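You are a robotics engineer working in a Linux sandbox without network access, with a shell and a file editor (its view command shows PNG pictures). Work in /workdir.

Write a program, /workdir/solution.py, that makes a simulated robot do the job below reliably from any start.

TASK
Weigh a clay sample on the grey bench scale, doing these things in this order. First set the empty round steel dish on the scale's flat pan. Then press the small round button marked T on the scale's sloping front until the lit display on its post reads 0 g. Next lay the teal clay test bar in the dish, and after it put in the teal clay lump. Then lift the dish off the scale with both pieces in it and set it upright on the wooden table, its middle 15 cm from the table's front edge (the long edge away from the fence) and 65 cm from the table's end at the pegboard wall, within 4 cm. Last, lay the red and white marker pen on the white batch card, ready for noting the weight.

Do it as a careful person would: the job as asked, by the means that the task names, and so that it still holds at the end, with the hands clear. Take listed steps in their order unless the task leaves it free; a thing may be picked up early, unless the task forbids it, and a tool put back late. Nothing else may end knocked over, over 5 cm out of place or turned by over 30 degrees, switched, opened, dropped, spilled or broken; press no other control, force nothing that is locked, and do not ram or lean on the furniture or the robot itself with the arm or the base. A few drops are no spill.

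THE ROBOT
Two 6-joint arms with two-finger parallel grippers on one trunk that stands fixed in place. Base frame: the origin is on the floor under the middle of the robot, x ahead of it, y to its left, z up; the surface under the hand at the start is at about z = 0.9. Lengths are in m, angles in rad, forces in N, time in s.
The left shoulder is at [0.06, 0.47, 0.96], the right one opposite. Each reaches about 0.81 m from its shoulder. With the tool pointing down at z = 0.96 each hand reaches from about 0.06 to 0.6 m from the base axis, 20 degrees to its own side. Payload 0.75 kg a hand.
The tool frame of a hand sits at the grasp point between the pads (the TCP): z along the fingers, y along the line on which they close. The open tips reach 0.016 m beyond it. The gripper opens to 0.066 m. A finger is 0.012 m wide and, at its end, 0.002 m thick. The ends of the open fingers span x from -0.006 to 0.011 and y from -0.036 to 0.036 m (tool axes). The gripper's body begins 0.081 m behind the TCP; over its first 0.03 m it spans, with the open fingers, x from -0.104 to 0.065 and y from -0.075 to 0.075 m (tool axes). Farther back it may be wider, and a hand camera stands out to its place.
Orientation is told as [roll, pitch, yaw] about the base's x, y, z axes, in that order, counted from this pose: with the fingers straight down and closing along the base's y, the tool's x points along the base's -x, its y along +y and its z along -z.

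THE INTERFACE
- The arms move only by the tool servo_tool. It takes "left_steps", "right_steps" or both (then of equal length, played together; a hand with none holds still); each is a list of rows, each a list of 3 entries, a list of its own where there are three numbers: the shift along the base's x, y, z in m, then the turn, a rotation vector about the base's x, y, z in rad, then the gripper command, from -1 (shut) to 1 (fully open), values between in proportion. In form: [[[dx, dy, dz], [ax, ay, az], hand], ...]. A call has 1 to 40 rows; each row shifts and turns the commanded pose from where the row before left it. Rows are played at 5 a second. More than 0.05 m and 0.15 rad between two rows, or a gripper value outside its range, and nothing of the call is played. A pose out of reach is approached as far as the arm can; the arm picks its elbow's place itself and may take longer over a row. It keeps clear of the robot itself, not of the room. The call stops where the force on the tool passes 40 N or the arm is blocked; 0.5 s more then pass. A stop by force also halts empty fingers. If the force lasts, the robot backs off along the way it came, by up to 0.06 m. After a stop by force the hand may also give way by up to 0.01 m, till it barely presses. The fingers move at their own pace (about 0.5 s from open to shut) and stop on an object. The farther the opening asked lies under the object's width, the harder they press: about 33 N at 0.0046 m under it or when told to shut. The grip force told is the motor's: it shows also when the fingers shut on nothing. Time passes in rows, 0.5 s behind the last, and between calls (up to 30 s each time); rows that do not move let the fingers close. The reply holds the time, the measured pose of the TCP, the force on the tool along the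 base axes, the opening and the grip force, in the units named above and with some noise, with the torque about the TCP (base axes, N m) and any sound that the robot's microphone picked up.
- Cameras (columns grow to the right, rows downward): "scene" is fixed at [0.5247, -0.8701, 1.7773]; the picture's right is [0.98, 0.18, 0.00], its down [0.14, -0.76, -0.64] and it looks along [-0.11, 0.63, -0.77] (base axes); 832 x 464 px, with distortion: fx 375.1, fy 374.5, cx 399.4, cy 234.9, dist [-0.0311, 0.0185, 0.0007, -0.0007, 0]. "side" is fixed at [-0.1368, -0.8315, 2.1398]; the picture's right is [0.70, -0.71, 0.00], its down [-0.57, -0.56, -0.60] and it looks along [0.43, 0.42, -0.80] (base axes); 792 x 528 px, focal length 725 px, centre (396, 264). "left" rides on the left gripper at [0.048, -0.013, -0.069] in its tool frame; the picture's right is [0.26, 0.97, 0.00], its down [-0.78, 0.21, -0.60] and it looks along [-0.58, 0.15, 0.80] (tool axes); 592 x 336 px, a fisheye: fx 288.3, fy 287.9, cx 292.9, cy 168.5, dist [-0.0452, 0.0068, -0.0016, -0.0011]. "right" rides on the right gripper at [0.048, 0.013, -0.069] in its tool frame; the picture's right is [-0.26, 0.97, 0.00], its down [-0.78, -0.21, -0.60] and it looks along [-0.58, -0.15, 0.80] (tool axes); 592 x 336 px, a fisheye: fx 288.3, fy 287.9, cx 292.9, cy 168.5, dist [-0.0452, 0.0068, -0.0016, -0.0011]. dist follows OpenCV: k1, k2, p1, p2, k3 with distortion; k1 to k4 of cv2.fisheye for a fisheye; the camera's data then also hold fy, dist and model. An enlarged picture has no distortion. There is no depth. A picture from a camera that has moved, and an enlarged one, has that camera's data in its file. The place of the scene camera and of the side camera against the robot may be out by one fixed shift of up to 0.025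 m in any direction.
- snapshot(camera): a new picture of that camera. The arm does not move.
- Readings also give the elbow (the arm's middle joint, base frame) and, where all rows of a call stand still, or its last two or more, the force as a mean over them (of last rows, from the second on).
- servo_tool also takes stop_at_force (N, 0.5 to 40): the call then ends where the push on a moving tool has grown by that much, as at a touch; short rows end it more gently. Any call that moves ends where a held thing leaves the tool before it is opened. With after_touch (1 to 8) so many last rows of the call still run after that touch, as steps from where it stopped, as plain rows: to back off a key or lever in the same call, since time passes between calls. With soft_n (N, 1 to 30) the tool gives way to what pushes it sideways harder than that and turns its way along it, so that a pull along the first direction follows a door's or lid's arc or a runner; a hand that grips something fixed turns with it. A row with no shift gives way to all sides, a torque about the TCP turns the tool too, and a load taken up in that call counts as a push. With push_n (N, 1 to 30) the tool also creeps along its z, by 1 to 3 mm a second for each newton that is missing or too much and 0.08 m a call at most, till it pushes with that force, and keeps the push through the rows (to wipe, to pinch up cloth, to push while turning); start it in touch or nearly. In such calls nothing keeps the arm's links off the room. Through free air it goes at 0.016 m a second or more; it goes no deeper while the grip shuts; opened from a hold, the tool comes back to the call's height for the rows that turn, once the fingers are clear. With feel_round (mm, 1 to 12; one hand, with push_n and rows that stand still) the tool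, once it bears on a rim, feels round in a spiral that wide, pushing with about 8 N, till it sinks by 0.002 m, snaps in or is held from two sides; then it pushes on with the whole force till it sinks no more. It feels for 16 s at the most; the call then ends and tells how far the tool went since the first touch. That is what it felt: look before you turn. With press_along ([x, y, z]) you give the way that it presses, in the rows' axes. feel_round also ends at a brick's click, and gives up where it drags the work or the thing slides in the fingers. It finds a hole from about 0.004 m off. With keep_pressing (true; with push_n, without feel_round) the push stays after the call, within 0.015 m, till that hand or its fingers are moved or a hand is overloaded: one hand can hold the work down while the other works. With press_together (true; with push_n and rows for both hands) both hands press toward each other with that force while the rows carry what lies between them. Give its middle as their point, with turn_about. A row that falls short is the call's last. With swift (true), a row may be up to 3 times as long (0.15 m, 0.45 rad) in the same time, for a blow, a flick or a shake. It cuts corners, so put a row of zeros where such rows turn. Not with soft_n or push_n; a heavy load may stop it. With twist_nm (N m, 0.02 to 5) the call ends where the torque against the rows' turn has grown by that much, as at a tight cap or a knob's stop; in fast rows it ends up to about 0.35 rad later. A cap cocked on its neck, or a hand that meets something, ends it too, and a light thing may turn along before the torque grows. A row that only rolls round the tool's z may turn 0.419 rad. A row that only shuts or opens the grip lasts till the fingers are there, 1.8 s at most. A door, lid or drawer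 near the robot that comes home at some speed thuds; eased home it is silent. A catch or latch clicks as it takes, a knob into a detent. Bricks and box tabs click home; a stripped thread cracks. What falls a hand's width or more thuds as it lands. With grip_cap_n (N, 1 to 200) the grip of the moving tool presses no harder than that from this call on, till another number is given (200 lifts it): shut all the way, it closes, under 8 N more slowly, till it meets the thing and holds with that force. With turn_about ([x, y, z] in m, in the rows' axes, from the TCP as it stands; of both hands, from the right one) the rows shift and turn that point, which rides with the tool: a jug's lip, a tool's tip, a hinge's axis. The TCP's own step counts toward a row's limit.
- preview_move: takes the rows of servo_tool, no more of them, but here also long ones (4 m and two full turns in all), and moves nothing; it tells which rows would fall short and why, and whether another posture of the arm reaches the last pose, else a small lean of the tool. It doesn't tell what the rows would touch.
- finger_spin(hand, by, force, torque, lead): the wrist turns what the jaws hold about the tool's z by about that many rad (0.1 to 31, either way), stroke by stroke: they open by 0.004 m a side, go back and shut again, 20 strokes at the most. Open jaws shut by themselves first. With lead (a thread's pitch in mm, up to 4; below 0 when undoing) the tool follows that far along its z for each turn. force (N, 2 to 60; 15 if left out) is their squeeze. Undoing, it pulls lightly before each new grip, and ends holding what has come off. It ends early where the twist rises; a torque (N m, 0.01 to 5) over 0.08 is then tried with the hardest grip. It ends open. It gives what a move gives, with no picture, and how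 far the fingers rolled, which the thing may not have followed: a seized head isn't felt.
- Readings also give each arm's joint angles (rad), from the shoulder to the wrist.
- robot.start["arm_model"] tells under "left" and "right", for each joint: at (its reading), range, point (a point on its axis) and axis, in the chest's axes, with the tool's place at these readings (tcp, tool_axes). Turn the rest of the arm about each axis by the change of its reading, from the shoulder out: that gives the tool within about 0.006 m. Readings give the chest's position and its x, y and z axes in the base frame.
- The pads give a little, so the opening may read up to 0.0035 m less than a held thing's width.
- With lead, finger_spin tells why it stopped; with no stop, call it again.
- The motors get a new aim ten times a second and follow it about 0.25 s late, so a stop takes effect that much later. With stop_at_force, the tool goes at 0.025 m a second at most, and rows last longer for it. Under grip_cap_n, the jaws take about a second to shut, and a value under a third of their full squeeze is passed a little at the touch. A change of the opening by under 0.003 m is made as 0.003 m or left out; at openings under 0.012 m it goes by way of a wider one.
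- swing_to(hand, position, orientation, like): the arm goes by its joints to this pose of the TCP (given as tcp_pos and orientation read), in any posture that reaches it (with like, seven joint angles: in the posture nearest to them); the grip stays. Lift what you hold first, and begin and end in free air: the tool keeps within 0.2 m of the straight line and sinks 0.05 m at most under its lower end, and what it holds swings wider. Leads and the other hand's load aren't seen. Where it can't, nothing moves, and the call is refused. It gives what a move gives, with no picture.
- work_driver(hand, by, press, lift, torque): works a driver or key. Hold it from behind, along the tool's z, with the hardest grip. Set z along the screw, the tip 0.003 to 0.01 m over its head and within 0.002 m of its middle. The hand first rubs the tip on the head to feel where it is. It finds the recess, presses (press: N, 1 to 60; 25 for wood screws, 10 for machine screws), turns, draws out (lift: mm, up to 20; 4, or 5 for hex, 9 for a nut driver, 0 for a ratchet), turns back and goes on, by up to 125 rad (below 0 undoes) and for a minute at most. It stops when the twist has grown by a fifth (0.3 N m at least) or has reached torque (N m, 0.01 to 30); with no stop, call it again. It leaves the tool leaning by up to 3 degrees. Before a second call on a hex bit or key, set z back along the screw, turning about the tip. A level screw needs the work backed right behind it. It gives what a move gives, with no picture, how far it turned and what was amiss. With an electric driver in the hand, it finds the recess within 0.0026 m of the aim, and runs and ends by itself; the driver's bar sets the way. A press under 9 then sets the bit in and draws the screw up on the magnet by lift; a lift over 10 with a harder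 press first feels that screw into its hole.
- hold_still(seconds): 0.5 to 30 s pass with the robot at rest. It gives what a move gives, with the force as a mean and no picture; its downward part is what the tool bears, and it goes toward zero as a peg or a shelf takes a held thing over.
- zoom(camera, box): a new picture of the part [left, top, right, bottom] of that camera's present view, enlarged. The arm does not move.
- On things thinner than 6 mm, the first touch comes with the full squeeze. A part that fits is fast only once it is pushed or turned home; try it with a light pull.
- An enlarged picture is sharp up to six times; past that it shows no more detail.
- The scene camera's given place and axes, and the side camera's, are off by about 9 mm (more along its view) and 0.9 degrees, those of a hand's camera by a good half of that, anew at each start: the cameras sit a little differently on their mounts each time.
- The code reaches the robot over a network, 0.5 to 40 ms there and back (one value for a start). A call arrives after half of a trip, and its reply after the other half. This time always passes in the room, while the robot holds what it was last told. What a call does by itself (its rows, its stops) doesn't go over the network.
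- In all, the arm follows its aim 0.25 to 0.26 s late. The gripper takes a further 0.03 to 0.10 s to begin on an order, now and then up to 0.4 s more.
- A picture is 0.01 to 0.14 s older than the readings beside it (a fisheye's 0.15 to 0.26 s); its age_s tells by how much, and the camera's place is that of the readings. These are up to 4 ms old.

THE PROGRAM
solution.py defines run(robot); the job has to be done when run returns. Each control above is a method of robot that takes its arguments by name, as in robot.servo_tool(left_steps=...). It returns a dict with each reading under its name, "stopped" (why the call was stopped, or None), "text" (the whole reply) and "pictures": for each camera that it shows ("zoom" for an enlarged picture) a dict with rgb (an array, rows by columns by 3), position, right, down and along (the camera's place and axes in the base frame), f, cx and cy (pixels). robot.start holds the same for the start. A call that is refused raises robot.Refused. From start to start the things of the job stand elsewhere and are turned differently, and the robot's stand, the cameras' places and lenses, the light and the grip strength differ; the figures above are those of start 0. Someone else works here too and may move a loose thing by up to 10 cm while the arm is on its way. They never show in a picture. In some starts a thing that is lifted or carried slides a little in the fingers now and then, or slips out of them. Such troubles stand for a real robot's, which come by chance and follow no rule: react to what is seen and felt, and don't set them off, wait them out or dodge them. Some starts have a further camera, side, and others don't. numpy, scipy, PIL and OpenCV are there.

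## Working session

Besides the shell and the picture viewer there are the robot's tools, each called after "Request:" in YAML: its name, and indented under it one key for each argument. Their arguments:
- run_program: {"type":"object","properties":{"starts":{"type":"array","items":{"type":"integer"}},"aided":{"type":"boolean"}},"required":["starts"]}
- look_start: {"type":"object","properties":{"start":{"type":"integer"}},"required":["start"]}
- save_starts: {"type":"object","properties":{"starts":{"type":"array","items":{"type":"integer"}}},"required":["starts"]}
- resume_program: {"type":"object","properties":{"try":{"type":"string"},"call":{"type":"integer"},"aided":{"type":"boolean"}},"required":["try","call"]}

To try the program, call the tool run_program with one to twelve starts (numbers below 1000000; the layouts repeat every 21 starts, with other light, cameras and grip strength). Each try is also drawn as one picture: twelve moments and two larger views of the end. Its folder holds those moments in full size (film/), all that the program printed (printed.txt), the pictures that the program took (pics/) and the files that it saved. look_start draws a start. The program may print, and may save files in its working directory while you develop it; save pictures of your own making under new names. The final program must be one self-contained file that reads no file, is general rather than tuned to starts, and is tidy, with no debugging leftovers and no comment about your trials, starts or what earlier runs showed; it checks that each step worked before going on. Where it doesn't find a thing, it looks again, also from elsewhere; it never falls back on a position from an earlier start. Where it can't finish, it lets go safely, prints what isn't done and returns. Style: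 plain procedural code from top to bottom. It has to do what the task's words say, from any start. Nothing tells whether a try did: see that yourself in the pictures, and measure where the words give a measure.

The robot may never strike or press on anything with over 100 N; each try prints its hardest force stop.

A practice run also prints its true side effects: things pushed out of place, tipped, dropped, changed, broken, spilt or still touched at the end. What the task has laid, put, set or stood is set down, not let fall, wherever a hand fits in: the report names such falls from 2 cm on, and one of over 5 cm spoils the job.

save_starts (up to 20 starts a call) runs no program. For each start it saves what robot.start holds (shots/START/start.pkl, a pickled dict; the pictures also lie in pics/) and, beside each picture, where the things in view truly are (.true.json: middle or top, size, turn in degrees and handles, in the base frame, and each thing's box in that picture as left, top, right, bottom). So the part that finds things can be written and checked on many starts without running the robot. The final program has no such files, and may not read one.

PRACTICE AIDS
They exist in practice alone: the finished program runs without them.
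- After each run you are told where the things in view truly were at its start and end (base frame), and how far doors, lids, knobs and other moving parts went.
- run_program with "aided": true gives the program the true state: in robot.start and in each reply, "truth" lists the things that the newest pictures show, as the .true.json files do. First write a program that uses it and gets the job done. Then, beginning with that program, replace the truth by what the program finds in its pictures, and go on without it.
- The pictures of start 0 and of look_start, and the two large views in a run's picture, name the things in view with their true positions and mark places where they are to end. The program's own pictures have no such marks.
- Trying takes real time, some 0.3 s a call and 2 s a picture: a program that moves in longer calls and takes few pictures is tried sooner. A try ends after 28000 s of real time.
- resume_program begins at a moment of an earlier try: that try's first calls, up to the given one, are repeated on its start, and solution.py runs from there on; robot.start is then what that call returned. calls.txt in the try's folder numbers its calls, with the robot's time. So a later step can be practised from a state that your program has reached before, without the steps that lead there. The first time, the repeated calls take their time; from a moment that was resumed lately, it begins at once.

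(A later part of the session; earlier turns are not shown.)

```bash
cd /workdir/dev; cat parts/55_find.py parts/60_move.py
```

```text
# ---------------------------------------------------------------- finding things in pictures

COLOURS = ("teal", "red", "white", "wood", "foreign")


def rod(x0, x1, radius):
    angles = np.linspace(0, 2 * np.pi, 12, endpoint=False)
    return np.array([(x, radius * np.cos(a), radius * np.sin(a)) for x in (x0, x1) for a in angles])


def corners(half):
    return np.array(list(itertools.product((-1, 1), repeat=3))) * half


# Each thing as convex parts of one colour, in its own frame.
SHAPES = {"bar": [("teal", corners(HALF_SIZE["bar"]))],
          "lump": [("teal", unit(pose_grid(*[[-1, -0.35, 0.35, 1]] * 3)) * HALF_SIZE["lump"])],
          "pen": [("red", rod(0.019, 0.0675, 0.009)), ("white", rod(-0.057, 0.018, 0.008)),
                  ("red", rod(-0.0675, -0.058, 0.008))],
          "card": [("white", corners(HALF_SIZE["card"]))]}
COVERED_BY = {"lump": "bar", "card": "pen"}


def clear_of_robot(world, picture):
    """The pixels of a picture that the arms do not cover."""
    if "clear" not in picture["cache"]:
        covered = np.zeros(picture["rgb"].shape[:2], np.uint8)
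        for hand, motors in picture["arms"].items():
            tcp, axes, elbow = arm_pose(hand, motors + joint_offsets(world, hand))
            balls = picture["balls"][hand]
            centres, radii = tcp + balls[:, :3] @ axes.T, balls[:, 3] + 0.001
            if hand != picture["camera"]:
                links = outline([[SHOULDER[hand], elbow, tcp - TOOL_LENGTH * axes[:, 2]]], 0.03)[0]
                centres, radii = np.r_[centres, links], np.r_[radii + 0.012, np.full(len(links), 0.06)]
            distances = np.linalg.norm(centres - picture["position"], axis=1)
            for pixel, radius, distance in zip(project(picture, centres), radii, distances):
                if pixel[0] > -999 and distance > radius + 0.014:
                    cv2.circle(covered, (int(pixel[0]), int(pixel[1])), int(picture["f"] * radius / distance), 1, -1)
        picture["cache"]["clear"] = (~shrunk(grown(covered, 9), 7)).astype(np.float32)
    return picture["cache"]["clear"]


def colour_masks(world, picture):
    """One layer for each of COLOURS, judged against the wood as that camera sees it."""
    if "colours" not in picture["cache"]:
        image = cv2.GaussianBlur(picture["rgb"].astype(np.float32), (0, 0), 0.8)
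        wood = world["wood"][picture["camera"]]
        warm, purple = np.moveaxis(chroma(image) - wood[:2], -1, 0)
        level = image.mean(-1) / wood[2]
        teal = (warm < -0.2) & (warm > -0.7) & (purple < -0.27 - warm) & (purple < 0.09) & (level > 0.22) & (level < 0.85)
        red = (purple > 0.35) & (warm > 0.1)
        white = (warm < -0.15) & (purple > 0.04) & (level > 0.85)
        bare = (np.abs(warm) < 0.12) & (np.abs(purple) < 0.08) & (level > 0.4)
        foreign = ((warm < -0.18) & (level < 0.85)) | (level < 0.2) | (np.abs(purple) > 0.25)
        picture["cache"]["colours"] = np.dstack([teal, red, white, bare, foreign]).astype(np.uint8) * 255
    return picture["cache"]["colours"]


def in_sight(world, picture, points):
    """Which points a picture shows well, with nothing known in front of them."""
    eye = picture["position"]
    seen = sample(clear_of_robot(world, picture), project(picture, points)) > 0.5
    if picture["camera"] in SHOULDER:
        seen &= np.linalg.norm(points[..., :2] - eye[:2], axis=-1) < 2.5 * (eye[2] - points[..., 2])
    seen[seen] = ~hidden_by_scale(eye, points[seen], world["scale"], 0.0)
    return seen


def plane_colours(world, picture, grid):
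    """The colours that a picture shows on a plane grid, and where it shows the plane at all."""
    eye, pixels, seen = picture["position"], project(picture, grid), in_sight(world, picture, grid)
    colours = {name: sample(colour_masks(world, picture)[..., k].copy(), pixels) / np.float32(255)
               for k, name in enumerate(COLOURS)}
    if world["dish"] is not None:
        dish = world["dish"]
        at_rim, here, at_floor = [np.linalg.norm(hit_plane(eye, grid - eye, z)[..., :2] - dish[:2], axis=-1)
                                  for z in (dish[2] + DISH_HEIGHT, grid[0, 0, 2], dish[2] + DISH_FLOOR)]
        maybe_mirrored = (at_rim < DISH_RIM) & (at_floor > wall_radius(DISH_FLOOR)) & (colours["teal"] > 0)
        seen &= ((at_rim < DISH_RIM) == (here < DISH_FOOT + 0.003)) & ~maybe_mirrored
    return {name: colours[name] * seen for name in COLOURS}, seen


def fused_colours(world, pictures, grid):
    """The share of the pictures that show each colour on a plane grid, and how many see each cell."""
    total, count = {name: 0 for name in COLOURS}, 0
    for picture in pictures:
        colours, seen = plane_colours(world, picture, grid)
        total, count = {name: total[name] + colours[name] for name in COLOURS}, count + seen.astype(np.float32)
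    return {name: total[name] / np.maximum(count, 1) for name in COLOURS}, count


def silhouette(points, eye, grid):
    """The cells of a plane grid that a convex body covers as seen from an eye."""
    cells = (hit_plane(eye, points - eye, grid[0, 0, 2]) - grid[0, 0])[:, 1::-1] / (grid[1, 0, 0] - grid[0, 0, 0])
    mask = np.zeros(grid.shape[:2], np.uint8)
    cv2.fillConvexPoly(mask, cv2.convexHull(np.round(cells * 16).astype(np.int32)), 1, shift=4)
    return mask


def narrow_way(points):
    """The direction across which a patch of points is narrowest."""
    angles = np.radians(np.arange(0, 180, 3))
    across = points[:, :2] @ [-np.sin(angles), np.cos(angles)]
    return angles[np.ptp(np.percentile(across, (0.5, 99.5), 0), axis=0).argmin()]


def fit_shape(world, pictures, name, pose):
    """Fits a thing's silhouettes near a guess. Gives its pose, their overlap and the share seen of it."""
    size = HALF_SIZE[name][0] + 0.05
    grid = plane_grid(pose[:2] - size, pose[:2] + size, 0.001, pose[2])
    views = []
    for picture in pictures:
        colours, seen = plane_colours(world, picture, grid)
        eye = picture["position"]
        if name in COVERED_BY and world[COVERED_BY[name]] is not None:
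            cover = np.concatenate([part for _, part in SHAPES[COVERED_BY[name]]])
            seen &= ~grown(silhouette(posed(world[COVERED_BY[name]], cover), eye, grid), 7)
        if seen.mean() > 0.2:
            views.append((eye, seen, [(colours[colour] * seen, part) for colour, part in SHAPES[name]]))
    gains = [(eye, (2 * hits - seen).astype(np.float32), part) for eye, seen, parts in views for hits, part in parts]

    def score(poses):
        return np.array([sum(cv2.sumElems(gain * silhouette(posed(p, part), eye, grid))[0] for eye, gain, part in gains)
                         for p in poses])

    if not views:
        return pose, 0.0, 0.0
    pose, _ = best_near(score, pose, [0.004, 0.004, 0, 0.4 if name == "lump" else 0.12], 5)
    common, either, share = 0, 1, 0
    for eye, seen, parts in views:
        masks = [silhouette(posed(pose, part), eye, grid) > 0 for _, part in parts]
        whole = np.any(masks, 0)
        around = grown(whole, 21) & ~grown(whole, 5)
        share = max(share, seen[whole].mean())
        common += np.array([hits[mask].sum() for (hits, _), mask in zip(parts, masks)])
        either += np.array([seen[mask].sum() for mask in masks]) + parts[0][0][around].sum()
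    patch = (views[0][2][0][0] > 0.5) & (np.linalg.norm(grid - pose[:3], axis=-1) < 0.028)
    if name == "lump" and patch.any():
        pose = np.r_[pose[:3], narrow_way(grid[patch])]
    return pose, (common / either)[:2].min(), share


def shape_guesses(world, pictures, name, low, high, floor):
    """The likeliest poses of a thing that lies at a height within a rectangle, by its footprint."""
    step = 0.003
    grid = plane_grid(np.array(low) - 0.06, np.array(high) + 0.06, step, floor + HALF_SIZE[name][2])
    colours, count = fused_colours(world, pictures, grid)
    known = np.minimum(count, 1)
    patch, above = plane_grid((-0.09, -0.09), (0.091, 0.091), step, 0.0), 1e3 * UP
    yaws = np.radians([0] if name == "lump" else np.arange(0, 360 if name == "pen" else 180, 12))
    scores = []
    for yaw in yaws:
        masks = [silhouette(part @ about(2, yaw).T, above, patch).astype(np.float32) for _, part in SHAPES[name]]
        whole = np.any(masks, 0)
        ring = (grown(whole, 11) & ~grown(whole, 5)).astype(np.float32)
        score = sum(cv2.filter2D(2 * colours[colour] - known, -1, mask) for (colour, _), mask in zip(SHAPES[name], masks))
        scores.append((score - 0.5 * cv2.filter2D(colours[SHAPES[name][0][0]], -1, ring)) / whole.sum())
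    score = np.where(((grid[..., :2] >= low) & (grid[..., :2] <= high)).all(-1), np.max(scores, 0), -1)
    if name == "lump" and world["bar"] is not None:
        score[thing_distance("bar", world["bar"], grid) < 0.008] = -1
    guesses = []
    while score.max() > -0.1 and score.max() != 0 and len(guesses) < 3:
        cell = np.unravel_index(score.argmax(), score.shape)
        guesses.append(np.r_[grid[cell], yaws[np.argmax([s[cell] for s in scores])]])
        score[np.linalg.norm(grid - grid[cell], axis=-1) < 0.05] = -1
    return guesses


def search_areas(world, name, near=None, radius=0.0):
    """Rectangles, with their heights, of the table, the pan and the dish in which a thing may lie."""
    pan = from_scale(world["scale"], [0, 0, PAN_TOP])
    areas = [(np.array([world["front"], world["end"] - TABLE_LENGTH]) + 0.01,
              np.array([world["front"] + TABLE_DEPTH - 0.03, world["end"] - 0.07]), TABLE_Z)]
    if name != "card":
        areas.append((pan[:2] - [0.11, 0.15], pan[:2] + [0.11, 0.15], pan[2]))
    if name in ("bar", "lump") and world["dish"] is not None:
        areas.append((world["dish"][:2] - 0.05, world["dish"][:2] + 0.05, world["dish"][2] + DISH_FLOOR))
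    if near is not None:
        areas = [(np.maximum(low, near[:2] - radius), np.minimum(high, near[:2] + radius), z) for low, high, z in areas]
    return [(low, high, z) for low, high, z in areas if (low < high).all()]


def over_dish(world, point):
    return world["dish"] is not None and np.linalg.norm(point[:2] - world["dish"][:2]) < DISH_FOOT - 0.008


def in_dish(world, name):
    return world[name] is not None and over_dish(world, world[name])


def has_room(world, name, pose):
    """Whether a thing can lie at a pose: on the dish's floor, or else clear of the dish, the scale and the edge."""
    dish = world["dish"]
    if dish is not None and np.isclose(pose[2] - HALF_SIZE[name][2], dish[2] + DISH_FLOOR):
        return over_dish(world, pose)
    under_dish = dish is not None and thing_distance(name, pose, np.r_[dish[:2], pose[2]]) < DISH_FOOT - 0.012
    return scale_distance(world["scale"], pose[:3]) > 0 and pose[0] > world["front"] + 0.015 and not under_dish


def find_shape(world, pictures, name, near, radius):
    """The pose (x, y, z, yaw) of the bar, lump, pen or card, or None."""
    found = []
    for low, high, floor in search_areas(world, name, near, radius):
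        for guess in shape_guesses(world, pictures, name, low, high, floor):
            if has_room(world, name, guess):
                sharp = sorted(pictures, key=lambda p: np.linalg.norm(p["position"] - guess[:3]) / p["f"])
                sharp = [p for p in sharp if in_sight(world, p, posed(guess, corners(HALF_SIZE[name]) / 2)).mean() > 0.4]
                found.append(fit_shape(world, sharp[:3], name, guess))
    found = [(overlap, pose) for pose, overlap, share in found if min(overlap, share) > 0.55 and has_room(world, name, pose)]
    return max(found, key=lambda f: f[0])[1] if found else None


def dish_score(world, pictures, bases, width):
    """How well the circles of the rim and the floor lie on edges, for many places of the dish."""
    angles = np.linspace(0, 2 * np.pi, 32 if len(bases) > 500 else 90, endpoint=False)
    outward = np.stack([np.cos(angles), np.sin(angles), 0 * angles], 1)
    circles = np.r_[DISH_RIM * outward + DISH_HEIGHT * UP, DISH_FOOT * outward[::2] + 0.001 * UP]
    tangents = np.cross(UP, np.r_[outward, outward[::2]])
    total, count = np.zeros(len(bases)), np.zeros(len(bases))
    for picture in pictures:
        shown = np.flatnonzero(in_picture(picture, project(picture, bases), -0.3 * picture["f"]))
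        if picture["camera"] in SHOULDER:
            shown = shown[np.linalg.norm(bases[shown] - picture["position"], axis=1) < 0.5]
        if len(shown):
            points = bases[shown, None] + circles
            distance = np.median(np.linalg.norm(bases[shown] - picture["position"], axis=1))
            blur = np.clip(np.round(width * picture["f"] / distance), 1, 5)
            seen = in_sight(world, picture, points)
            total[shown] += (edge_fit(picture, points, tangents, blur) * seen).mean(-1)
            count[shown] += seen.mean(-1)
    return total / (np.maximum(count, 0.6) + 1e-9)


def find_dish(world, pictures, near, radius):
    """The middle of the upright dish's base, or None."""
    found = []
    for low, high, floor in search_areas(world, "dish", near, radius):
        bases = plane_grid(low, high, 0.007, floor).reshape(-1, 3)
        bases = bases[scale_distance(world["scale"], bases + 0.06 * UP) > 0.05]
        scores = dish_score(world, pictures, bases, 0.004) if len(bases) else []
        for _ in range(4 if len(bases) else 0):
            base = bases[scores.argmax()]
            scores[np.linalg.norm(bases - base, axis=1) < 0.02] = -1
            for width in (0.002, 0.0008):
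                base, fit = best_near(lambda b: dish_score(world, pictures, b, width), base, [width, width, 0], 2)
            found.append((fit, base))
    fit, base = max(found, key=lambda f: f[0], default=(0, None))
    return base if fit > 0.27 else None


def table_edges(world, pictures):
    """The x of the table's front edge and the y of its end at the wall; None where not seen."""
    grid = plane_grid((0.08, -0.6), (0.85, 1.25), 0.003, TABLE_Z)
    edges = []
    for axis, inward, span in ((0, 1, (0.1, 0.45)), (1, -1, (0.5, 1.2))):
        places = grid[:, 0, 0] if axis == 0 else grid[0, :, 1]
        step, count = np.zeros(len(places)), np.zeros(len(places))
        for picture in pictures:
            colours, seen = plane_colours(world, picture, grid)
            wood, seen = np.moveaxis(colours["wood"], axis, 0), np.moveaxis(seen, axis, 0)
            over_table = (inward * (picture["position"][axis] - places) > 0)[:, None]
            for gap in (1, 2, 4, 8):
                both = np.roll(seen, gap, 0) & np.roll(seen, -gap, 0)
                weight = both * np.where(over_table, 1.0, 0.2)
                step += (inward * (np.roll(wood, -gap, 0) - np.roll(wood, gap, 0)) * weight).sum(1)
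                count += weight.sum(1)
        score = np.where((places > span[0]) & (places < span[1]), step / (count + 200), 0)
        edges.append(places[score.argmax()] if score.max() > 0.2 else None)
    return edges


def find_clutter(world, pictures):
    """Circles and heights (x, y, radius, height) round whatever else stands on the table."""
    low, high, _ = search_areas(world, "card")[0]
    grid = plane_grid(low + 0.02, high, 0.004, TABLE_Z + 0.025)
    colours, count = fused_colours(world, pictures, grid)
    other = shrunk(grown(colours["foreign"] > 0.6, 5), 5) & (room_distance(dict(world, clutter=[]), grid, ["table"]) > 0.035)
    if world["dish"] is not None:
        other &= np.linalg.norm(grid - world["dish"], axis=-1) > DISH_RIM
    contours, _ = cv2.findContours(shrunk(other, 4).astype(np.uint8), cv2.RETR_EXTERNAL, cv2.CHAIN_APPROX_NONE)
    circles = [cv2.minEnclosingCircle(contour) for contour in contours if cv2.contourArea(contour) > 12]
    return [(*grid[int(row), int(column), :2], min(0.004 * radius + 0.012, 0.08), 0.085) for (column, row), radius in circles]


# ---------------------------------------------------------------- moving and looking

def true_joints(world, hand):
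    return read_joints(world["reply"], hand) + joint_offsets(world, hand)


def true_pose(world, hand):
    return arm_pose(hand, true_joints(world, hand))[:2]


def grip_value(opening):
    return float(np.clip(2 * opening / OPEN - 1, -1, 1))


def send(world, hand, rows, **options):
    """Plays rows in as many calls as they need; gives the reason if one was stopped."""
    for first in range(0, len(rows), 40):
        try:
            world["reply"] = world["robot"].servo_tool(**{hand + "_steps": rows[first:first + 40]}, **options)
        except world["robot"].Refused as refusal:
            return f"refused: {refusal}"
        if world["reply"]["stopped"]:
            return world["reply"]["stopped"]
    return None


def follow(world, hand, path, speed):
    """Moves along a path of true joint angles from where the arm is, with a soft start and stop."""
    motors = path - joint_offsets(world, hand)
    tcp, axes, _ = arm_pose(hand, motors)
    shifts = np.linalg.norm(np.diff(tcp, axis=0), axis=1)
    turns = np.linalg.norm(turn_vector(axes[1:] @ np.swapaxes(axes[:-1], 1, 2)), axis=1)
    swings = np.abs(np.diff(motors, axis=0)).max(1)
    length = np.r_[0, np.cumsum(np.maximum(shifts, np.maximum(turns, swings) / 4) + 1e-9)]
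    count = int(np.ceil(length[-1] / (0.2 * speed))) + 2
    pace = np.minimum(np.minimum(np.arange(1, count + 1), np.arange(count, 0, -1)), 3)
    places = np.r_[0, np.cumsum(pace)] / pace.sum() * length[-1]
    tcp, axes, _ = arm_pose(hand, np.stack([np.interp(places, length, joint) for joint in motors.T], 1))
    turns = turn_vector(axes[1:] @ np.swapaxes(axes[:-1], 1, 2))
    grip = grip_value(world["opening"][hand])
    return send(world, hand, [[s.tolist(), t.tolist(), grip] for s, t in zip(np.diff(tcp, axis=0), turns)])


def straight(world, hand, tcp, axes, speed=0.06):
    """Moves the tool straight from where it is to a pose near by."""
    here, facing = true_pose(world, hand)
    part = np.linspace(0, 1, 9)[:, None]
    path, _ = arm_joints(hand, here + part * (tcp - here), turn(part * turn_vector(axes @ facing.T)) @ facing)
    return follow(world, hand, np.unwrap(path, axis=0), speed)


def settle(world, hand, tcp, axes, within=0.002, rounds=4):
    """Takes out what the soft joints have left of the way to a pose."""
    for _ in range(rounds):
        here, facing = true_pose(world, hand)
        if np.linalg.norm(tcp - here) < within and np.linalg.norm(turn_vector(axes @ facing.T)) < 12 * within:
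            break
        stopped = straight(world, hand, tcp, axes)
        if stopped:
            return stopped
    return None


def vertical(world, hand, tcp, axes, rises):
    """Moves the tool through the given heights over a pose."""
    path = [arm_joints(hand, raised(hand, tcp, axes, rise), axes)[0] for rise in rises]
    return follow(world, hand, np.unwrap([true_joints(world, hand)] + path, axis=0), 0.05)


def press_on(world, hand, way, force):
    """Lets the tool creep along a direction till it pushes with that force."""
    still = [[0, 0, 0], [0, 0, 0], grip_value(world["opening"][hand])]
    return send(world, hand, [still] * 22, push_n=force, press_along=unit(way).tolist())


def has_load(world, hand):
    """Whether the shut fingers hold something; after a stop they first get the time to close."""
    if world["reply"]["stopped"]:
        set_fingers(world, hand, 0.0)
    return world["reply"][hand + "_width"] > 0.0012


def travel(world, hand, tcp, axes, level=False):
    """Takes the hand, and what it holds, to a pose by a clear way; tells whether it got there."""
    end, possible, _ = reach(world, hand, tcp, axes)
    load = world["load"][hand]
    balls = hand_balls(world["opening"][hand]) if load is None else load
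    for speed in np.array([1, 0.5, 0.3]) * (0.14 if load is None else 0.1):
        route = free_path(world, hand, true_joints(world, hand), end, balls, level) if possible else None
        if route is None or (load is not None and not has_load(world, hand)):
            return False
        if not any(follow(world, hand, leg(hand, true_joints(world, hand), q, level), speed) for q in route[1:]):
            return True
    return False


def park(world, hands):
    """Brings hands back to their rest, out of the way of the other arm and of the cameras."""
    for hand in hands:
        if np.linalg.norm(true_pose(world, hand)[0] - park_pose(hand)[0]) > 0.05:
            travel(world, hand, *park_pose(hand))


def other(hand):
    return [name for name in SHOULDER if name != hand]


def set_fingers(world, hand, opening, **options):
    world["opening"][hand] = opening
    return send(world, hand, [[[0, 0, 0], [0, 0, 0], grip_value(opening)]], **options)


def open_fingers(world, hand, opening):
    """Sets the empty fingers, at the hand's rest if there is no room for that where they are."""
    if opening != world["opening"][hand]:
        if arm_clearance(world, hand, true_joints(world, hand), hand_balls(opening)) < 0.006:
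            park(world, [hand])
        set_fingers(world, hand, opening)


def tagged(world, picture, camera):
    """A picture with its camera's name, told place and arm readings, and corrected."""
    arms = {hand: read_joints(world["reply"], hand) for hand in SHOULDER}
    balls = {hand: hand_balls(world["reply"][hand + "_width"]) if load is None else load for hand, load in world["load"].items()}
    told = (np.array(picture["position"]), camera_axes(picture))
    picture = dict(picture, camera=camera, told=told, joints=arms.get(camera), arms=arms, balls=balls, cache={})
    return corrected(picture, world["calibration"])


def snapshot(world, camera):
    """A new picture, taken once the arms have come to rest."""
    world["reply"] = world["robot"].hold_still(seconds=0.7)
    return tagged(world, world["robot"].snapshot(camera=camera)["pictures"][camera], camera)


def fixed_pictures(world):
    return [snapshot(world, camera) for camera in world["robot"].start["pictures"] if camera not in SHOULDER]
```

```bash
cd /workdir/dev; cat parts/70_survey.py parts/80_plan.py
```

```text
# ---------------------------------------------------------------- first look round

# Per pose: distance from the shoulder, y away from the scale, height, and heading (away from the
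# scale), tilt and roll of the tool in degrees.
SURVEY_POSES = [(0.33, 0.30, 1.15, 0, 0, 0), (0.40, 0.38, 1.08, 0, -10, -75), (0.60, 0.38, 1.05, 0, 35, -70),
                (0.46, 0.42, 1.07, -70, 25, 0), (0.54, 0.33, 1.04, 0, 15, 0), (0.65, 0.34, 1.04, 0, 42, 60),
                (0.45, 0.28, 1.07, 0, 0, 80), (0.44, 0.38, 1.09, 70, 25, 20)]
UNSEEN_CLUTTER = [(0.6, 0.0, 2.0, 0.075)]  # till the table has been looked over, all of it counts as taken


def survey_pictures(world, hand, poses):
    """Hand pictures of the bare table on that hand's side of the scale, from unlike postures."""
    side = np.sign(SHOULDER[hand][1])
    pictures = []
    park(world, other(hand))
    open_fingers(world, hand, OPEN)
    for distance, away, z, heading, tilt, roll in poses:
        dy = np.clip(world["scale"][1] + side * away - SHOULDER[hand][1], -0.8 * distance, 0.8 * distance)
        dx = np.sqrt(distance ** 2 - dy ** 2)
        tcp = np.array([SHOULDER[hand][0] + dx, SHOULDER[hand][1] + dy, z])
        axes = tool_axes(np.arctan2(dy, dx) + side * np.radians(heading), np.radians(tilt), side * np.radians(roll))
        q, possible, _ = reach(world, hand, tcp, axes)
        if possible and arm_clearance(world, hand, q, hand_balls(OPEN)) > 0.03 and travel(world, hand, tcp, axes):
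            pictures.append(snapshot(world, hand))
    return pictures


def look_at(world, hand, point, direction, distance):
    """A list of one hand picture of a point, seen in about that direction; empty if no pose allows it."""
    side = np.sign(SHOULDER[hand][1])
    heading, tilt, roll, farther = pose_grid(YAWS, np.radians(np.arange(0, 76, 15)), YAWS[::2], (1, 1.3, 1.6)).T
    axes = tool_axes(heading, tilt, roll)
    sight = axes @ unit(np.array([-0.46, 0.12 * side, 0.89]))
    tcp = point - distance * farther[:, None] * sight - axes @ [0.048, -0.013 * side, -0.069]
    q, cost = posture_cost(world, hand, tcp, axes)
    cost += 16 * (1 - sight @ direction) + 4 * (farther - 1) + 0.25 * np.abs(q - true_joints(world, hand)).sum(-1)
    best = np.argsort(cost)[:600]
    best = best[np.isfinite(cost[best]) & (arm_clearance(world, hand, q[best], hand_balls(OPEN)) > 0.06)]
    park(world, other(hand))
    open_fingers(world, hand, OPEN)
    for k in best[:3]:
        if travel(world, hand, tcp[k], axes[k]):
            return [snapshot(world, hand)]
    return []


def find(world, name, pictures, near=None, radius=0.14):
    """Finds a thing in pictures and notes its place, or that this is unknown; tells whether it did."""
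    if name == "dish":
        world[name] = find_dish(world, pictures, near, radius)
    else:
        world[name] = find_shape(world, pictures, name, near, radius)
    if world[name] is not None:
        world["last"][name] = world[name]
        world["clutter"] = [c for c in world["clutter"] if np.linalg.norm(c[:2] - world[name][:2]) > 0.035]
    return world[name] is not None


def nearest_hand(point):
    return min(SHOULDER, key=lambda hand: np.linalg.norm(point[:3] - SHOULDER[hand]))


def check_round(world, hand, point):
    """Looks down at a point, and finds the things again that should lie round it."""
    pictures = look_at(world, hand, point[:3], -UP, 0.24)
    for name in THINGS:
        if pictures and name in world["last"] and np.linalg.norm(world["last"][name][:2] - point[:2]) < 0.06:
            find(world, name, pictures, world["last"][name], 0.04)


def confirm(world, name):
    """Checks from close by that a thing is where it is noted."""
    if world[name] is not None:
        check_round(world, nearest_hand(world[name]), world[name])


def locate(world, name):
    """Makes sure that a thing's place is known: looks where it last was, then over the whole table."""
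    if world[name] is not None:
        return True
    last = world["last"].get(name)
    if last is not None:
        pictures = []
        for direction, distance in (([0, 0, -1], 0.24), ([0.3, 0.4, -1], 0.3), ([0.3, -0.4, -1], 0.3)):
            pictures += look_at(world, nearest_hand(last), last[:3], unit(np.array(direction)), distance)
            if pictures and find(world, name, pictures, last, 0.15):
                return True
    park(world, SHOULDER)
    pictures = fixed_pictures(world)
    for hand in SHOULDER:
        pictures += survey_pictures(world, hand, SURVEY_POSES[::2])
        if find(world, name, pictures):
            return True
    return False


def learn_wood(world, pictures):
    """Notes the wood's colour as each camera sees it; tells whether all of them have shown wood."""
    for camera in {p["camera"] for p in pictures}:
        colours = [np.r_[p["cache"]["wood"]] for p in pictures if p["camera"] == camera and p["cache"].get("wood")]
        if not colours:
            return False
        world["wood"][camera] = np.median(colours, 0)
    return True


def first_look(world):
    """Finds the scale and the wall roughly, before anything is calibrated; tells whether it did."""
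    fixed = fixed_pictures(world)
    world["scale"], fit = find_scale(fixed)
    pictures, ends = fixed + [snapshot(world, "left")], []
    for picture in pictures:
        table_wood(picture, world["scale"], 0.5 if picture["camera"] in SHOULDER else 3.0)
        if learn_wood(world, [picture]):
            ends.append(table_edges(world, [picture])[1])
    out_of_view = pictures[-1]["position"][1] + 0.5
    world["end"] = np.median([end for end in ends if end is not None] or out_of_view)
    return fit > 0.15


def measure_table(world, pictures):
    """Notes the table's front edge and, by a close look, its end; tells whether both were seen."""
    world["front"], end = table_edges(world, pictures)
    if world["front"] is None:
        return False
    world["end"] = world["end"] if end is None else end
    for direction in ([0, 0.7, -1], [0.6, 1, -1]):
        point = np.array([world["front"] + 0.2, world["end"], TABLE_Z])
        _, close = table_edges(world, look_at(world, "left", point, unit(np.array(direction)), 0.33))
        if close is not None and (end is None or abs(close - end) < 0.04):
            world["end"] = close
            return True
    return end is not None


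def look_round(world):
    """Calibrates arms and cameras, and finds the scale, the table's edges and the things on it."""
    if not any(first_look(world) for _ in range(3)):
        return False
    near = []
    for aside in (0.0, 0.07):
        for hand in SHOULDER:
            near += survey_pictures(world, hand, np.add(SURVEY_POSES, [0, aside, 0, 0, 0, 0]))
        park(world, SHOULDER)
        fixed = fixed_pictures(world)
        world["calibration"], agreeing = calibrate(fixed, near, world["scale"])
        if min(agreeing[hand] for hand in SHOULDER) >= 5:
            break
    else:
        return False
    fixed, near = [[corrected(p, world["calibration"]) for p in group] for group in (fixed, near)]
    world["scale"], _ = refine_scale(fixed, find_scale(fixed)[0], 0.008)
    if not learn_wood(world, fixed + near) or not measure_table(world, fixed + near):
        return False
    for name in THINGS:
        find(world, name, fixed + near)
    world["clutter"] = find_clutter(world, fixed + near)
    for name in ("bar", "lump"):
        confirm(world, name)
        locate(world, name)
    return True


# ---------------------------------------------------------------- choosing grips and places

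HOP_COST = 2.0

# Per thing: the openings to take it and to let it go, the squeeze and the push to set it down (N), and
# how far it may have slid in the fingers. For its grips: the offsets along it, the fingertips' gaps
# over what it stands on, and in degrees the tool's tilts, its cants and its turns off the narrow side.
HANDLING = {"dish": dict(take=0.03, release=0.026, squeeze=200, push=5, slide=0.032,
                         offsets=(0,), gaps=(DISH_FLOOR + 0.003,), tilts=(-44, -36, -27, -15, 0, 15, 27, 36, 44)),
            "bar": dict(take=0.05, release=0.04, squeeze=15, push=2, slide=0.018,
                        offsets=(-0.024, -0.012, 0), gaps=(0.004, 0.011), tilts=(0, 15, 27, 36, 43),
                        cants=(-25, -17, -9, 0, 9, 17, 25), turns=(0,)),
            "lump": dict(take=0.058, release=0.046, squeeze=15, push=2, slide=0.018,
                         offsets=(0,), gaps=(0.002,), tilts=(0, 15, 27, 36, 43),
                         cants=(0,), turns=(-25, -12, 0, 12, 25, 90)),
            "pen": dict(take=0.036, release=0.032, squeeze=25, push=2, slide=0.03,
                        offsets=(-0.045, -0.03, -0.015, 0), gaps=(0.002,), tilts=(0, 15, 27, 36, 43),
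                        cants=(-17, -12, -6, 0, 6, 12, 17), turns=(0,))}
RISE = 0.065


def thing_balls(name):
    """Balls (x, y, z, radius) in a thing's own frame that mark its extent."""
    if name == "dish":
        centres = np.r_[0.06 * RING + 0.008 * UP, 0.067 * RING[::2] + 0.034 * UP, 0.03 * RING[::4] + 0.008 * UP]
        return np.c_[centres, np.full(len(centres), 0.008)]
    if name == "lump":
        return np.array([[x, 0, 0.006, 0.016] for x in (-0.007, 0.007)])
    centres = pose_grid(np.linspace(-1, 1, 5), (-1, 1), (-1, 1)) * (HALF_SIZE[name] - 0.002)
    return np.c_[centres, np.full(len(centres), 0.002)]


def grip_table(name):
    """The ways to hold a thing: TCP and tool axes in its frame, balls round hand and thing, and cost."""
    how, grips = HANDLING[name], []
    floor, top = (0, DISH_HEIGHT) if name == "dish" else np.array([-1, 1]) * HALF_SIZE[name][2]
    for tilt, roll, offset, gap in itertools.product(np.radians(how["tilts"]), (0, np.pi), how["offsets"], how["gaps"]):
        axes = tool_axes(0, tilt, roll)
        z = floor + gap + 0.005 * abs(np.sin(tilt))
        tip = np.array([offset + 0.5 * (top - z) * np.tan(tilt), 0, z])
        if name == "dish":
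            axes = about(0, -DISH_SLOPE) @ axes
            tip[1] = wall_radius(z) - tip[0] ** 2 / (4 * DISH_FOOT)
        tcp = tip - axes @ FINGER_TIP
        body, thing = hand_balls(0.0), thing_balls(name)
        body = body[body[:, 2] < -0.06]
        if (tcp[2] + body[:, :3] @ axes[2] - body[:, 3]).min() > floor + 0.005:
            load = np.c_[(thing[:, :3] - tcp) @ axes, thing[:, 3]]
            grips.append(dict(tcp=tcp, axes=axes, take=np.r_[hand_balls(how["take"]), load - [0, 0, 0, 0.008]],
                              release=np.r_[hand_balls(how["release"]), load],
                              cost=(tilt / 0.6) ** 2 + (offset / 0.025) ** 2 + 150 * gap))
    return {key: np.array([grip[key] for grip in grips]) for key in grips[0]}


def grip_pose(grips, poses):
    """TCP and tool axes for a grip, or a table of them, on a thing at poses (x, y, z, yaw, cant)."""
    frames = about(2, poses[..., 3]) @ about(0, poses[..., 4])
    return poses[..., :3] + rotate(frames, grips["tcp"]), frames @ grips["axes"]


def with_contents(world, name):
    return [name] + [piece for piece in ("bar", "lump") if name == "dish" and in_dish(world, piece)]


def without(world, name):
    """The world as it is while a thing, and what lies in it, is in the hand."""
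    return dict(world, **dict.fromkeys(with_contents(world, name)))


def gap_cost(gaps):
    return np.where(gaps > 0.001, beyond(-gaps, -0.012, 0.008), np.inf)


def grip_costs(world, hand, grips, poses, phase):
    """The cost of each grip (columns) on a thing at each pose (rows), the way down to it included."""
    tcp, axes = grip_pose(grips, poses[:, None])
    _, cost = posture_cost(world, hand, tcp, axes)
    sideways = ((raised(hand, tcp, axes, 0.02) - tcp) * axes[..., 1]).sum(-1)
    cost += beyond(np.abs(sideways), 0.003, 0.003)
    floors = np.where(poses[:, 2:3] > TABLE_Z + PAN_TOP / 2, "pan", "table")
    for rise, floor in itertools.product((0, 0.025, 0.045, RISE), ("pan", "table")):
        cells = np.argwhere(np.isfinite(cost) & (floors == floor))
        for part in np.array_split(cells, len(cells) // 2000 + 1):
            at = tuple(part.T)
            q, possible, _ = reach(world, hand, raised(hand, tcp[at], axes[at], rise), axes[at])
            gaps = arm_clearance(world, hand, q, grips[phase][at[1]], [floor])
            cost[at] += np.where(possible, gap_cost(gaps) / 2, np.inf)
    return cost


def with_yaws(places, yaws):
    return np.array([[*place[:3], yaw, 0] for place in places for yaw in yaws])


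def holds(world, name):
    """The poses (rows) in which a thing can be taken, and their cost with each grip (columns)."""
    if name == "dish":
        return with_yaws([world[name]], YAWS), contents_cost(world)
    how, grips, (_, half_width, top) = HANDLING[name], grip_table(name), HALF_SIZE[name]
    flip, off, cant = np.radians(pose_grid((0, 180), how["turns"], how["cants"])).T
    lean = np.abs(np.sin(cant))
    higher = np.maximum(lean * how["take"] / 2 - 0.002, 0)
    poses = np.c_[world[name][:3] + higher[:, None] * UP, world[name][3] + flip + off, cant]
    upper_tip = (grips["tcp"] + grips["axes"] @ FINGER_TIP)[:, 2] + (higher + lean * half_width)[:, None]
    cost = (cant / 0.15) ** 2 + 5 * np.sin(2 * off) ** 2 + 6 * np.sin(off) ** 2
    return poses, np.where(upper_tip < top - 0.005, cost[:, None], np.inf)


def contents_cost(world):
    """The cost of each grip (columns) round the dish's rim (rows) for how near the fingers come to the clay."""
    grips = grip_table("dish")
    tcp, axes = grip_pose(grips, with_yaws([world["dish"]], YAWS)[:, None])
    points = tcp[..., None, :] + hand_balls(HANDLING["dish"]["take"])[:, :3] @ np.swapaxes(axes, -1, -2)
    gaps = np.full(tcp.shape[:2], 1.0)
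    for name in ("bar", "lump"):
        if in_dish(world, name):
            gaps = np.minimum(gaps, (thing_distance(name, world[name], points) - hand_balls(0.0)[:, 3]).min(-1))
    return gap_cost(gaps)


def goal_place(world):
    return np.array([world["front"] + GOAL_FROM_FRONT, world["end"] - GOAL_FROM_END, TABLE_Z])


def dish_spots(world):
    """Where the dish is and where it may stand: on the pan, at its goal, or on the table between the arms."""
    pan = from_scale(world["scale"], pose_grid((-0.04, -0.02, 0), np.linspace(-0.075, 0.075, 7), [PAN_TOP]))
    goal = goal_place(world) + np.r_[[[0, 0, 0]], 0.018 * RING[::3]]
    table = pose_grid(world["front"] + np.arange(0.09, 0.26, 0.03), world["scale"][1] + np.arange(-0.3, 0.4, 0.03), [TABLE_Z])
    table = table[np.all([np.linalg.norm(table - shoulder, axis=1) < 0.76 for shoulder in SHOULDER.values()], 0)]
    table = table[ball_clearance(without(world, "dish"), table, np.eye(3), thing_balls("dish"), ["table"]) > 0.02]
    spots = np.r_[[world["dish"]], pan, goal, table]
    costs = {hand: grip_costs(without(world, "dish"), hand, grip_table("dish"), with_yaws(spots, YAWS), "take")
             .reshape(len(spots), len(YAWS), -1) for hand in SHOULDER}
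    return spots, costs


def dish_routes(costs, blocked, finish):
    """The cost to go from each spot (rows) and turn (columns) of the dish, in hops by either hand."""
    index = np.arange(len(YAWS))
    to_go = finish[:, None] + 0.0 * index
    own = blocked + grip_table("dish")["cost"] + HOP_COST
    for cost in list(costs.values()) * 3:
        arrive = (cost[:, None] + to_go[:, index - index[:, None], None]).min((0, 2))
        to_go = np.minimum(to_go, (cost[:, (index + index[:, None]) % len(index)] + own + arrive).min((2, 3)))
    return to_go


def goal_cost(world, spots):
    off = np.linalg.norm(spots - goal_place(world), axis=1)
    return np.where(off < 0.02, 1.5 * (off / 0.018) ** 2, np.inf)


def loaded(world, yaw):
    """The world as it will be with the bar on one side of the dish and the lump on the other."""
    floor = world["dish"] + DISH_FLOOR * UP
    return dict(world, **{name: np.r_[floor + about(2, yaw) @ [0, aside, HALF_SIZE[name][2]], yaw]
                          for name, aside in (("bar", 0.011), ("lump", -0.033))})


def transfer_cost(world, name, targets, extra):
    """The least cost of taking a thing to each target with one hand."""
    grips, (origins, own), rest = grip_table(name), holds(world, name), without(world, name)
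    best = np.full(len(targets), np.inf)
    for hand in SHOULDER:
        take = (grip_costs(rest, hand, grips, origins, "take") + own).min(0) + grips["cost"]
        if np.isfinite(take).any():
            best = np.minimum(best, (take + grip_costs(rest, hand, grips, targets, "release")).min(1))
    return best + extra


def on_pan(world, bases, spare=0.0):
    x, y, z = np.moveaxis(to_scale(world["scale"], bases), -1, 0)
    return (z > 0.05) & (np.abs(x) < 0.052 + spare) & (np.abs(y) < 0.092 + spare)


def pan_cost(world, spots, costs):
    """For the spots on the pan: how hard it is to fill the dish there and to take it to its goal."""
    onward = dish_routes(costs, contents_cost(loaded(world, 0.0)), goal_cost(world, spots)).min(1)
    cost = np.full(len(spots), np.inf)
    for k in np.flatnonzero(on_pan(world, spots)):
        future = dict(world, dish=spots[k])
        filling = 0.0 if world["bar"] is None else transfer_cost(future, "bar", *bar_places(future, 0.0)).min()
        off_middle = ((to_scale(world["scale"], spots[k])[:2] / [0.04, 0.07]) ** 2).sum()
        cost[k] = min(onward[k], 30) + 2 * min(filling, 30) + 0.7 * off_middle
    return cost


def dish_targets(spots, to_go):
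    """All spots in all turns, with the cost to go from there for each place of the grip on the rim."""
    index = np.arange(len(YAWS))
    return with_yaws(spots, YAWS), np.swapaxes(to_go[:, index - index[:, None]], 0, 1).reshape(len(index), -1)


def goal_targets(world):
    spots, costs = dish_spots(world)
    return dish_targets(spots, dish_routes(costs, contents_cost(world), goal_cost(world, spots)))


def with_hovering(targets, cost):
    """Adds the same targets a little higher, at a cost, for where the fingers do not fit in lower."""
    heights = np.array([0, 0.007, 0.014, 0.022, 0.032])
    raised_targets = targets + heights[:, None, None] * [0, 0, 1, 0, 0]
    return raised_targets.reshape(-1, 5), (cost + 400 * heights[:, None] + np.zeros(len(targets))).ravel()


def lump_places(world, count):
    """The roomiest places for the lump in the dish, and their cost."""
    places = np.concatenate([radius * RING for radius in (0.027, 0.033, 0.039)])
    places = world["dish"] + places + (DISH_FLOOR + HALF_SIZE["lump"][2]) * UP
    room = room_distance(without(world, "lump"), places, ("table", "pan"))
    best = np.argsort(-room)[:count]
    return places[best], beyond(-room[best], -0.025, 0.003)


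def in_all_turns(places, cost):
    return with_hovering(with_yaws(places, YAWS), np.repeat(cost, len(YAWS)))


def onward_costs(world, futures):
    """How hard it will be to take the dish to its goal, for each way in which the clay may lie in it."""
    spots, costs = dish_spots(world)
    return np.minimum([dish_routes(costs, contents_cost(w), goal_cost(world, spots))[0] for w in futures], 30)


def lump_targets(world):
    """Places in the dish that leave room for the fingers on the rim."""
    places, cost = lump_places(world, 30)
    return in_all_turns(places, cost + onward_costs(world, [dict(world, lump=np.r_[p, 0]) for p in places])[:, 0])


def bar_places(world, cost):
    poses = np.concatenate([with_yaws([loaded(world, yaw)["bar"]], yaw + YAWS[::12]) for yaw in YAWS])
    return with_hovering(poses, np.repeat(cost + 0 * YAWS, 2))


def bar_targets(world):
    """Places at one side of the dish that leave room for the lump, and for the fingers on the rim."""
    cost = onward_costs(world, [loaded(world, 0.0)])[0]
    if world["lump"] is not None and not in_dish(world, "lump"):
        futures = [dict(loaded(world, yaw), lump=world["lump"]) for yaw in YAWS]
        cost += [min(transfer_cost(w, "lump", *in_all_turns(*lump_places(w, 6))).min(), 30) for w in futures]
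    return bar_places(world, cost)


def pen_targets(world):
    """Places on the card, best in its middle and along it."""
    offsets = pose_grid(np.linspace(-0.036, 0.036, 5), np.linspace(-0.02, 0.02, 5), [0.001 + HALF_SIZE["pen"][2]])
    cost = 2 * ((offsets[:, :2] / [0.036, 0.02]) ** 2).sum(1)[:, None] + 2 * np.sin(YAWS) ** 2
    return with_yaws(posed(world["card"], offsets), world["card"][3] + YAWS), cost.ravel()


def with_hops(world, name, targets, extra):
    """Where no grip does well at both ends, adds free places on the table at which to change the grip."""
    if name == "dish" or transfer_cost(world, name, targets, extra).min() < extra.min() + 2 * HOP_COST:
        return targets, extra
    grips, rest = grip_table(name), without(world, name)
    places = pose_grid(world["front"] + np.arange(0.08, 0.4, 0.07), world["scale"][1] + np.arange(-0.56, 0.5, 0.07),
                       [TABLE_Z + HALF_SIZE[name][2]])
    places = places[room_distance(rest, places, ["table"]) > HALF_SIZE[name][0] + 0.025]
    if world["card"] is not None:
        places = places[thing_distance("card", world["card"], places) > HALF_SIZE[name][0] + 0.01]
    stops = with_yaws(places, YAWS)
    onward = np.full(len(stops), np.inf)
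    for hand in SHOULDER:
        release = (grip_costs(rest, hand, grips, targets, "release") + extra[:, None]).min(0) + grips["cost"]
        if np.isfinite(release).any():
            onward = np.minimum(onward, (grip_costs(rest, hand, grips, stops, "take") + release).min(1))
    return np.r_[targets, stops], np.r_[extra, onward + HOP_COST]


def carry_path(world, hand, grip, origin, target, level):
    ends = [reach(world, hand, raised(hand, tcp, axes, RISE), axes)[0]
            for tcp, axes in (grip_pose(grip, origin), grip_pose(grip, target))]
    return free_path(world, hand, *ends, grip["release"], level)


def failed_cost(world, name, axes):
    """A cost for tool poses that are like those in which the thing was missed or lost before."""
    return sum(2 * np.exp(-((axes - failed) ** 2).sum((-1, -2)) / 0.1) for failed in world["failed"][name])


def choose_move(world, name, targets, extra):
    """The best hand, grip, pose to take the thing in and target, with a clear way between; or None."""
    grips, (origins, own), rest = grip_table(name), holds(world, name), without(world, name)
    own = own + failed_cost(world, name, grip_pose(grips, origins[:, None])[1])
    extra = np.broadcast_to(extra, (len(origins), len(targets)))
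    totals = []
    for hand in SHOULDER:
        q = [reach(world, hand, *grip_pose(grips, poses[:, None]))[0][..., 5] for poses in (origins, targets)]
        take = grip_costs(rest, hand, grips, origins, "take") + own + grips["cost"]
        release = grip_costs(rest, hand, grips, targets, "release") if np.isfinite(take).any() else 0.0
        totals.append(take[:, None] + release + extra[..., None] + 0.15 * np.abs(q[0][:, None] - q[1]))
    totals = np.array(totals)
    for _ in range(25):
        h, o, t, g = np.unravel_index(totals.argmin(), totals.shape)
        if np.isinf(totals[h, o, t, g]):
            break
        hand, grip = list(SHOULDER)[h], {key: values[g] for key, values in grips.items()}
        if carry_path(rest, hand, grip, origins[o], targets[t], name == "dish"):
            return hand, grip, origins[o], targets[t]
        totals[h, o, np.abs(targets[:, 3] - targets[t, 3]) < 0.01, g] = np.inf
    return None
```

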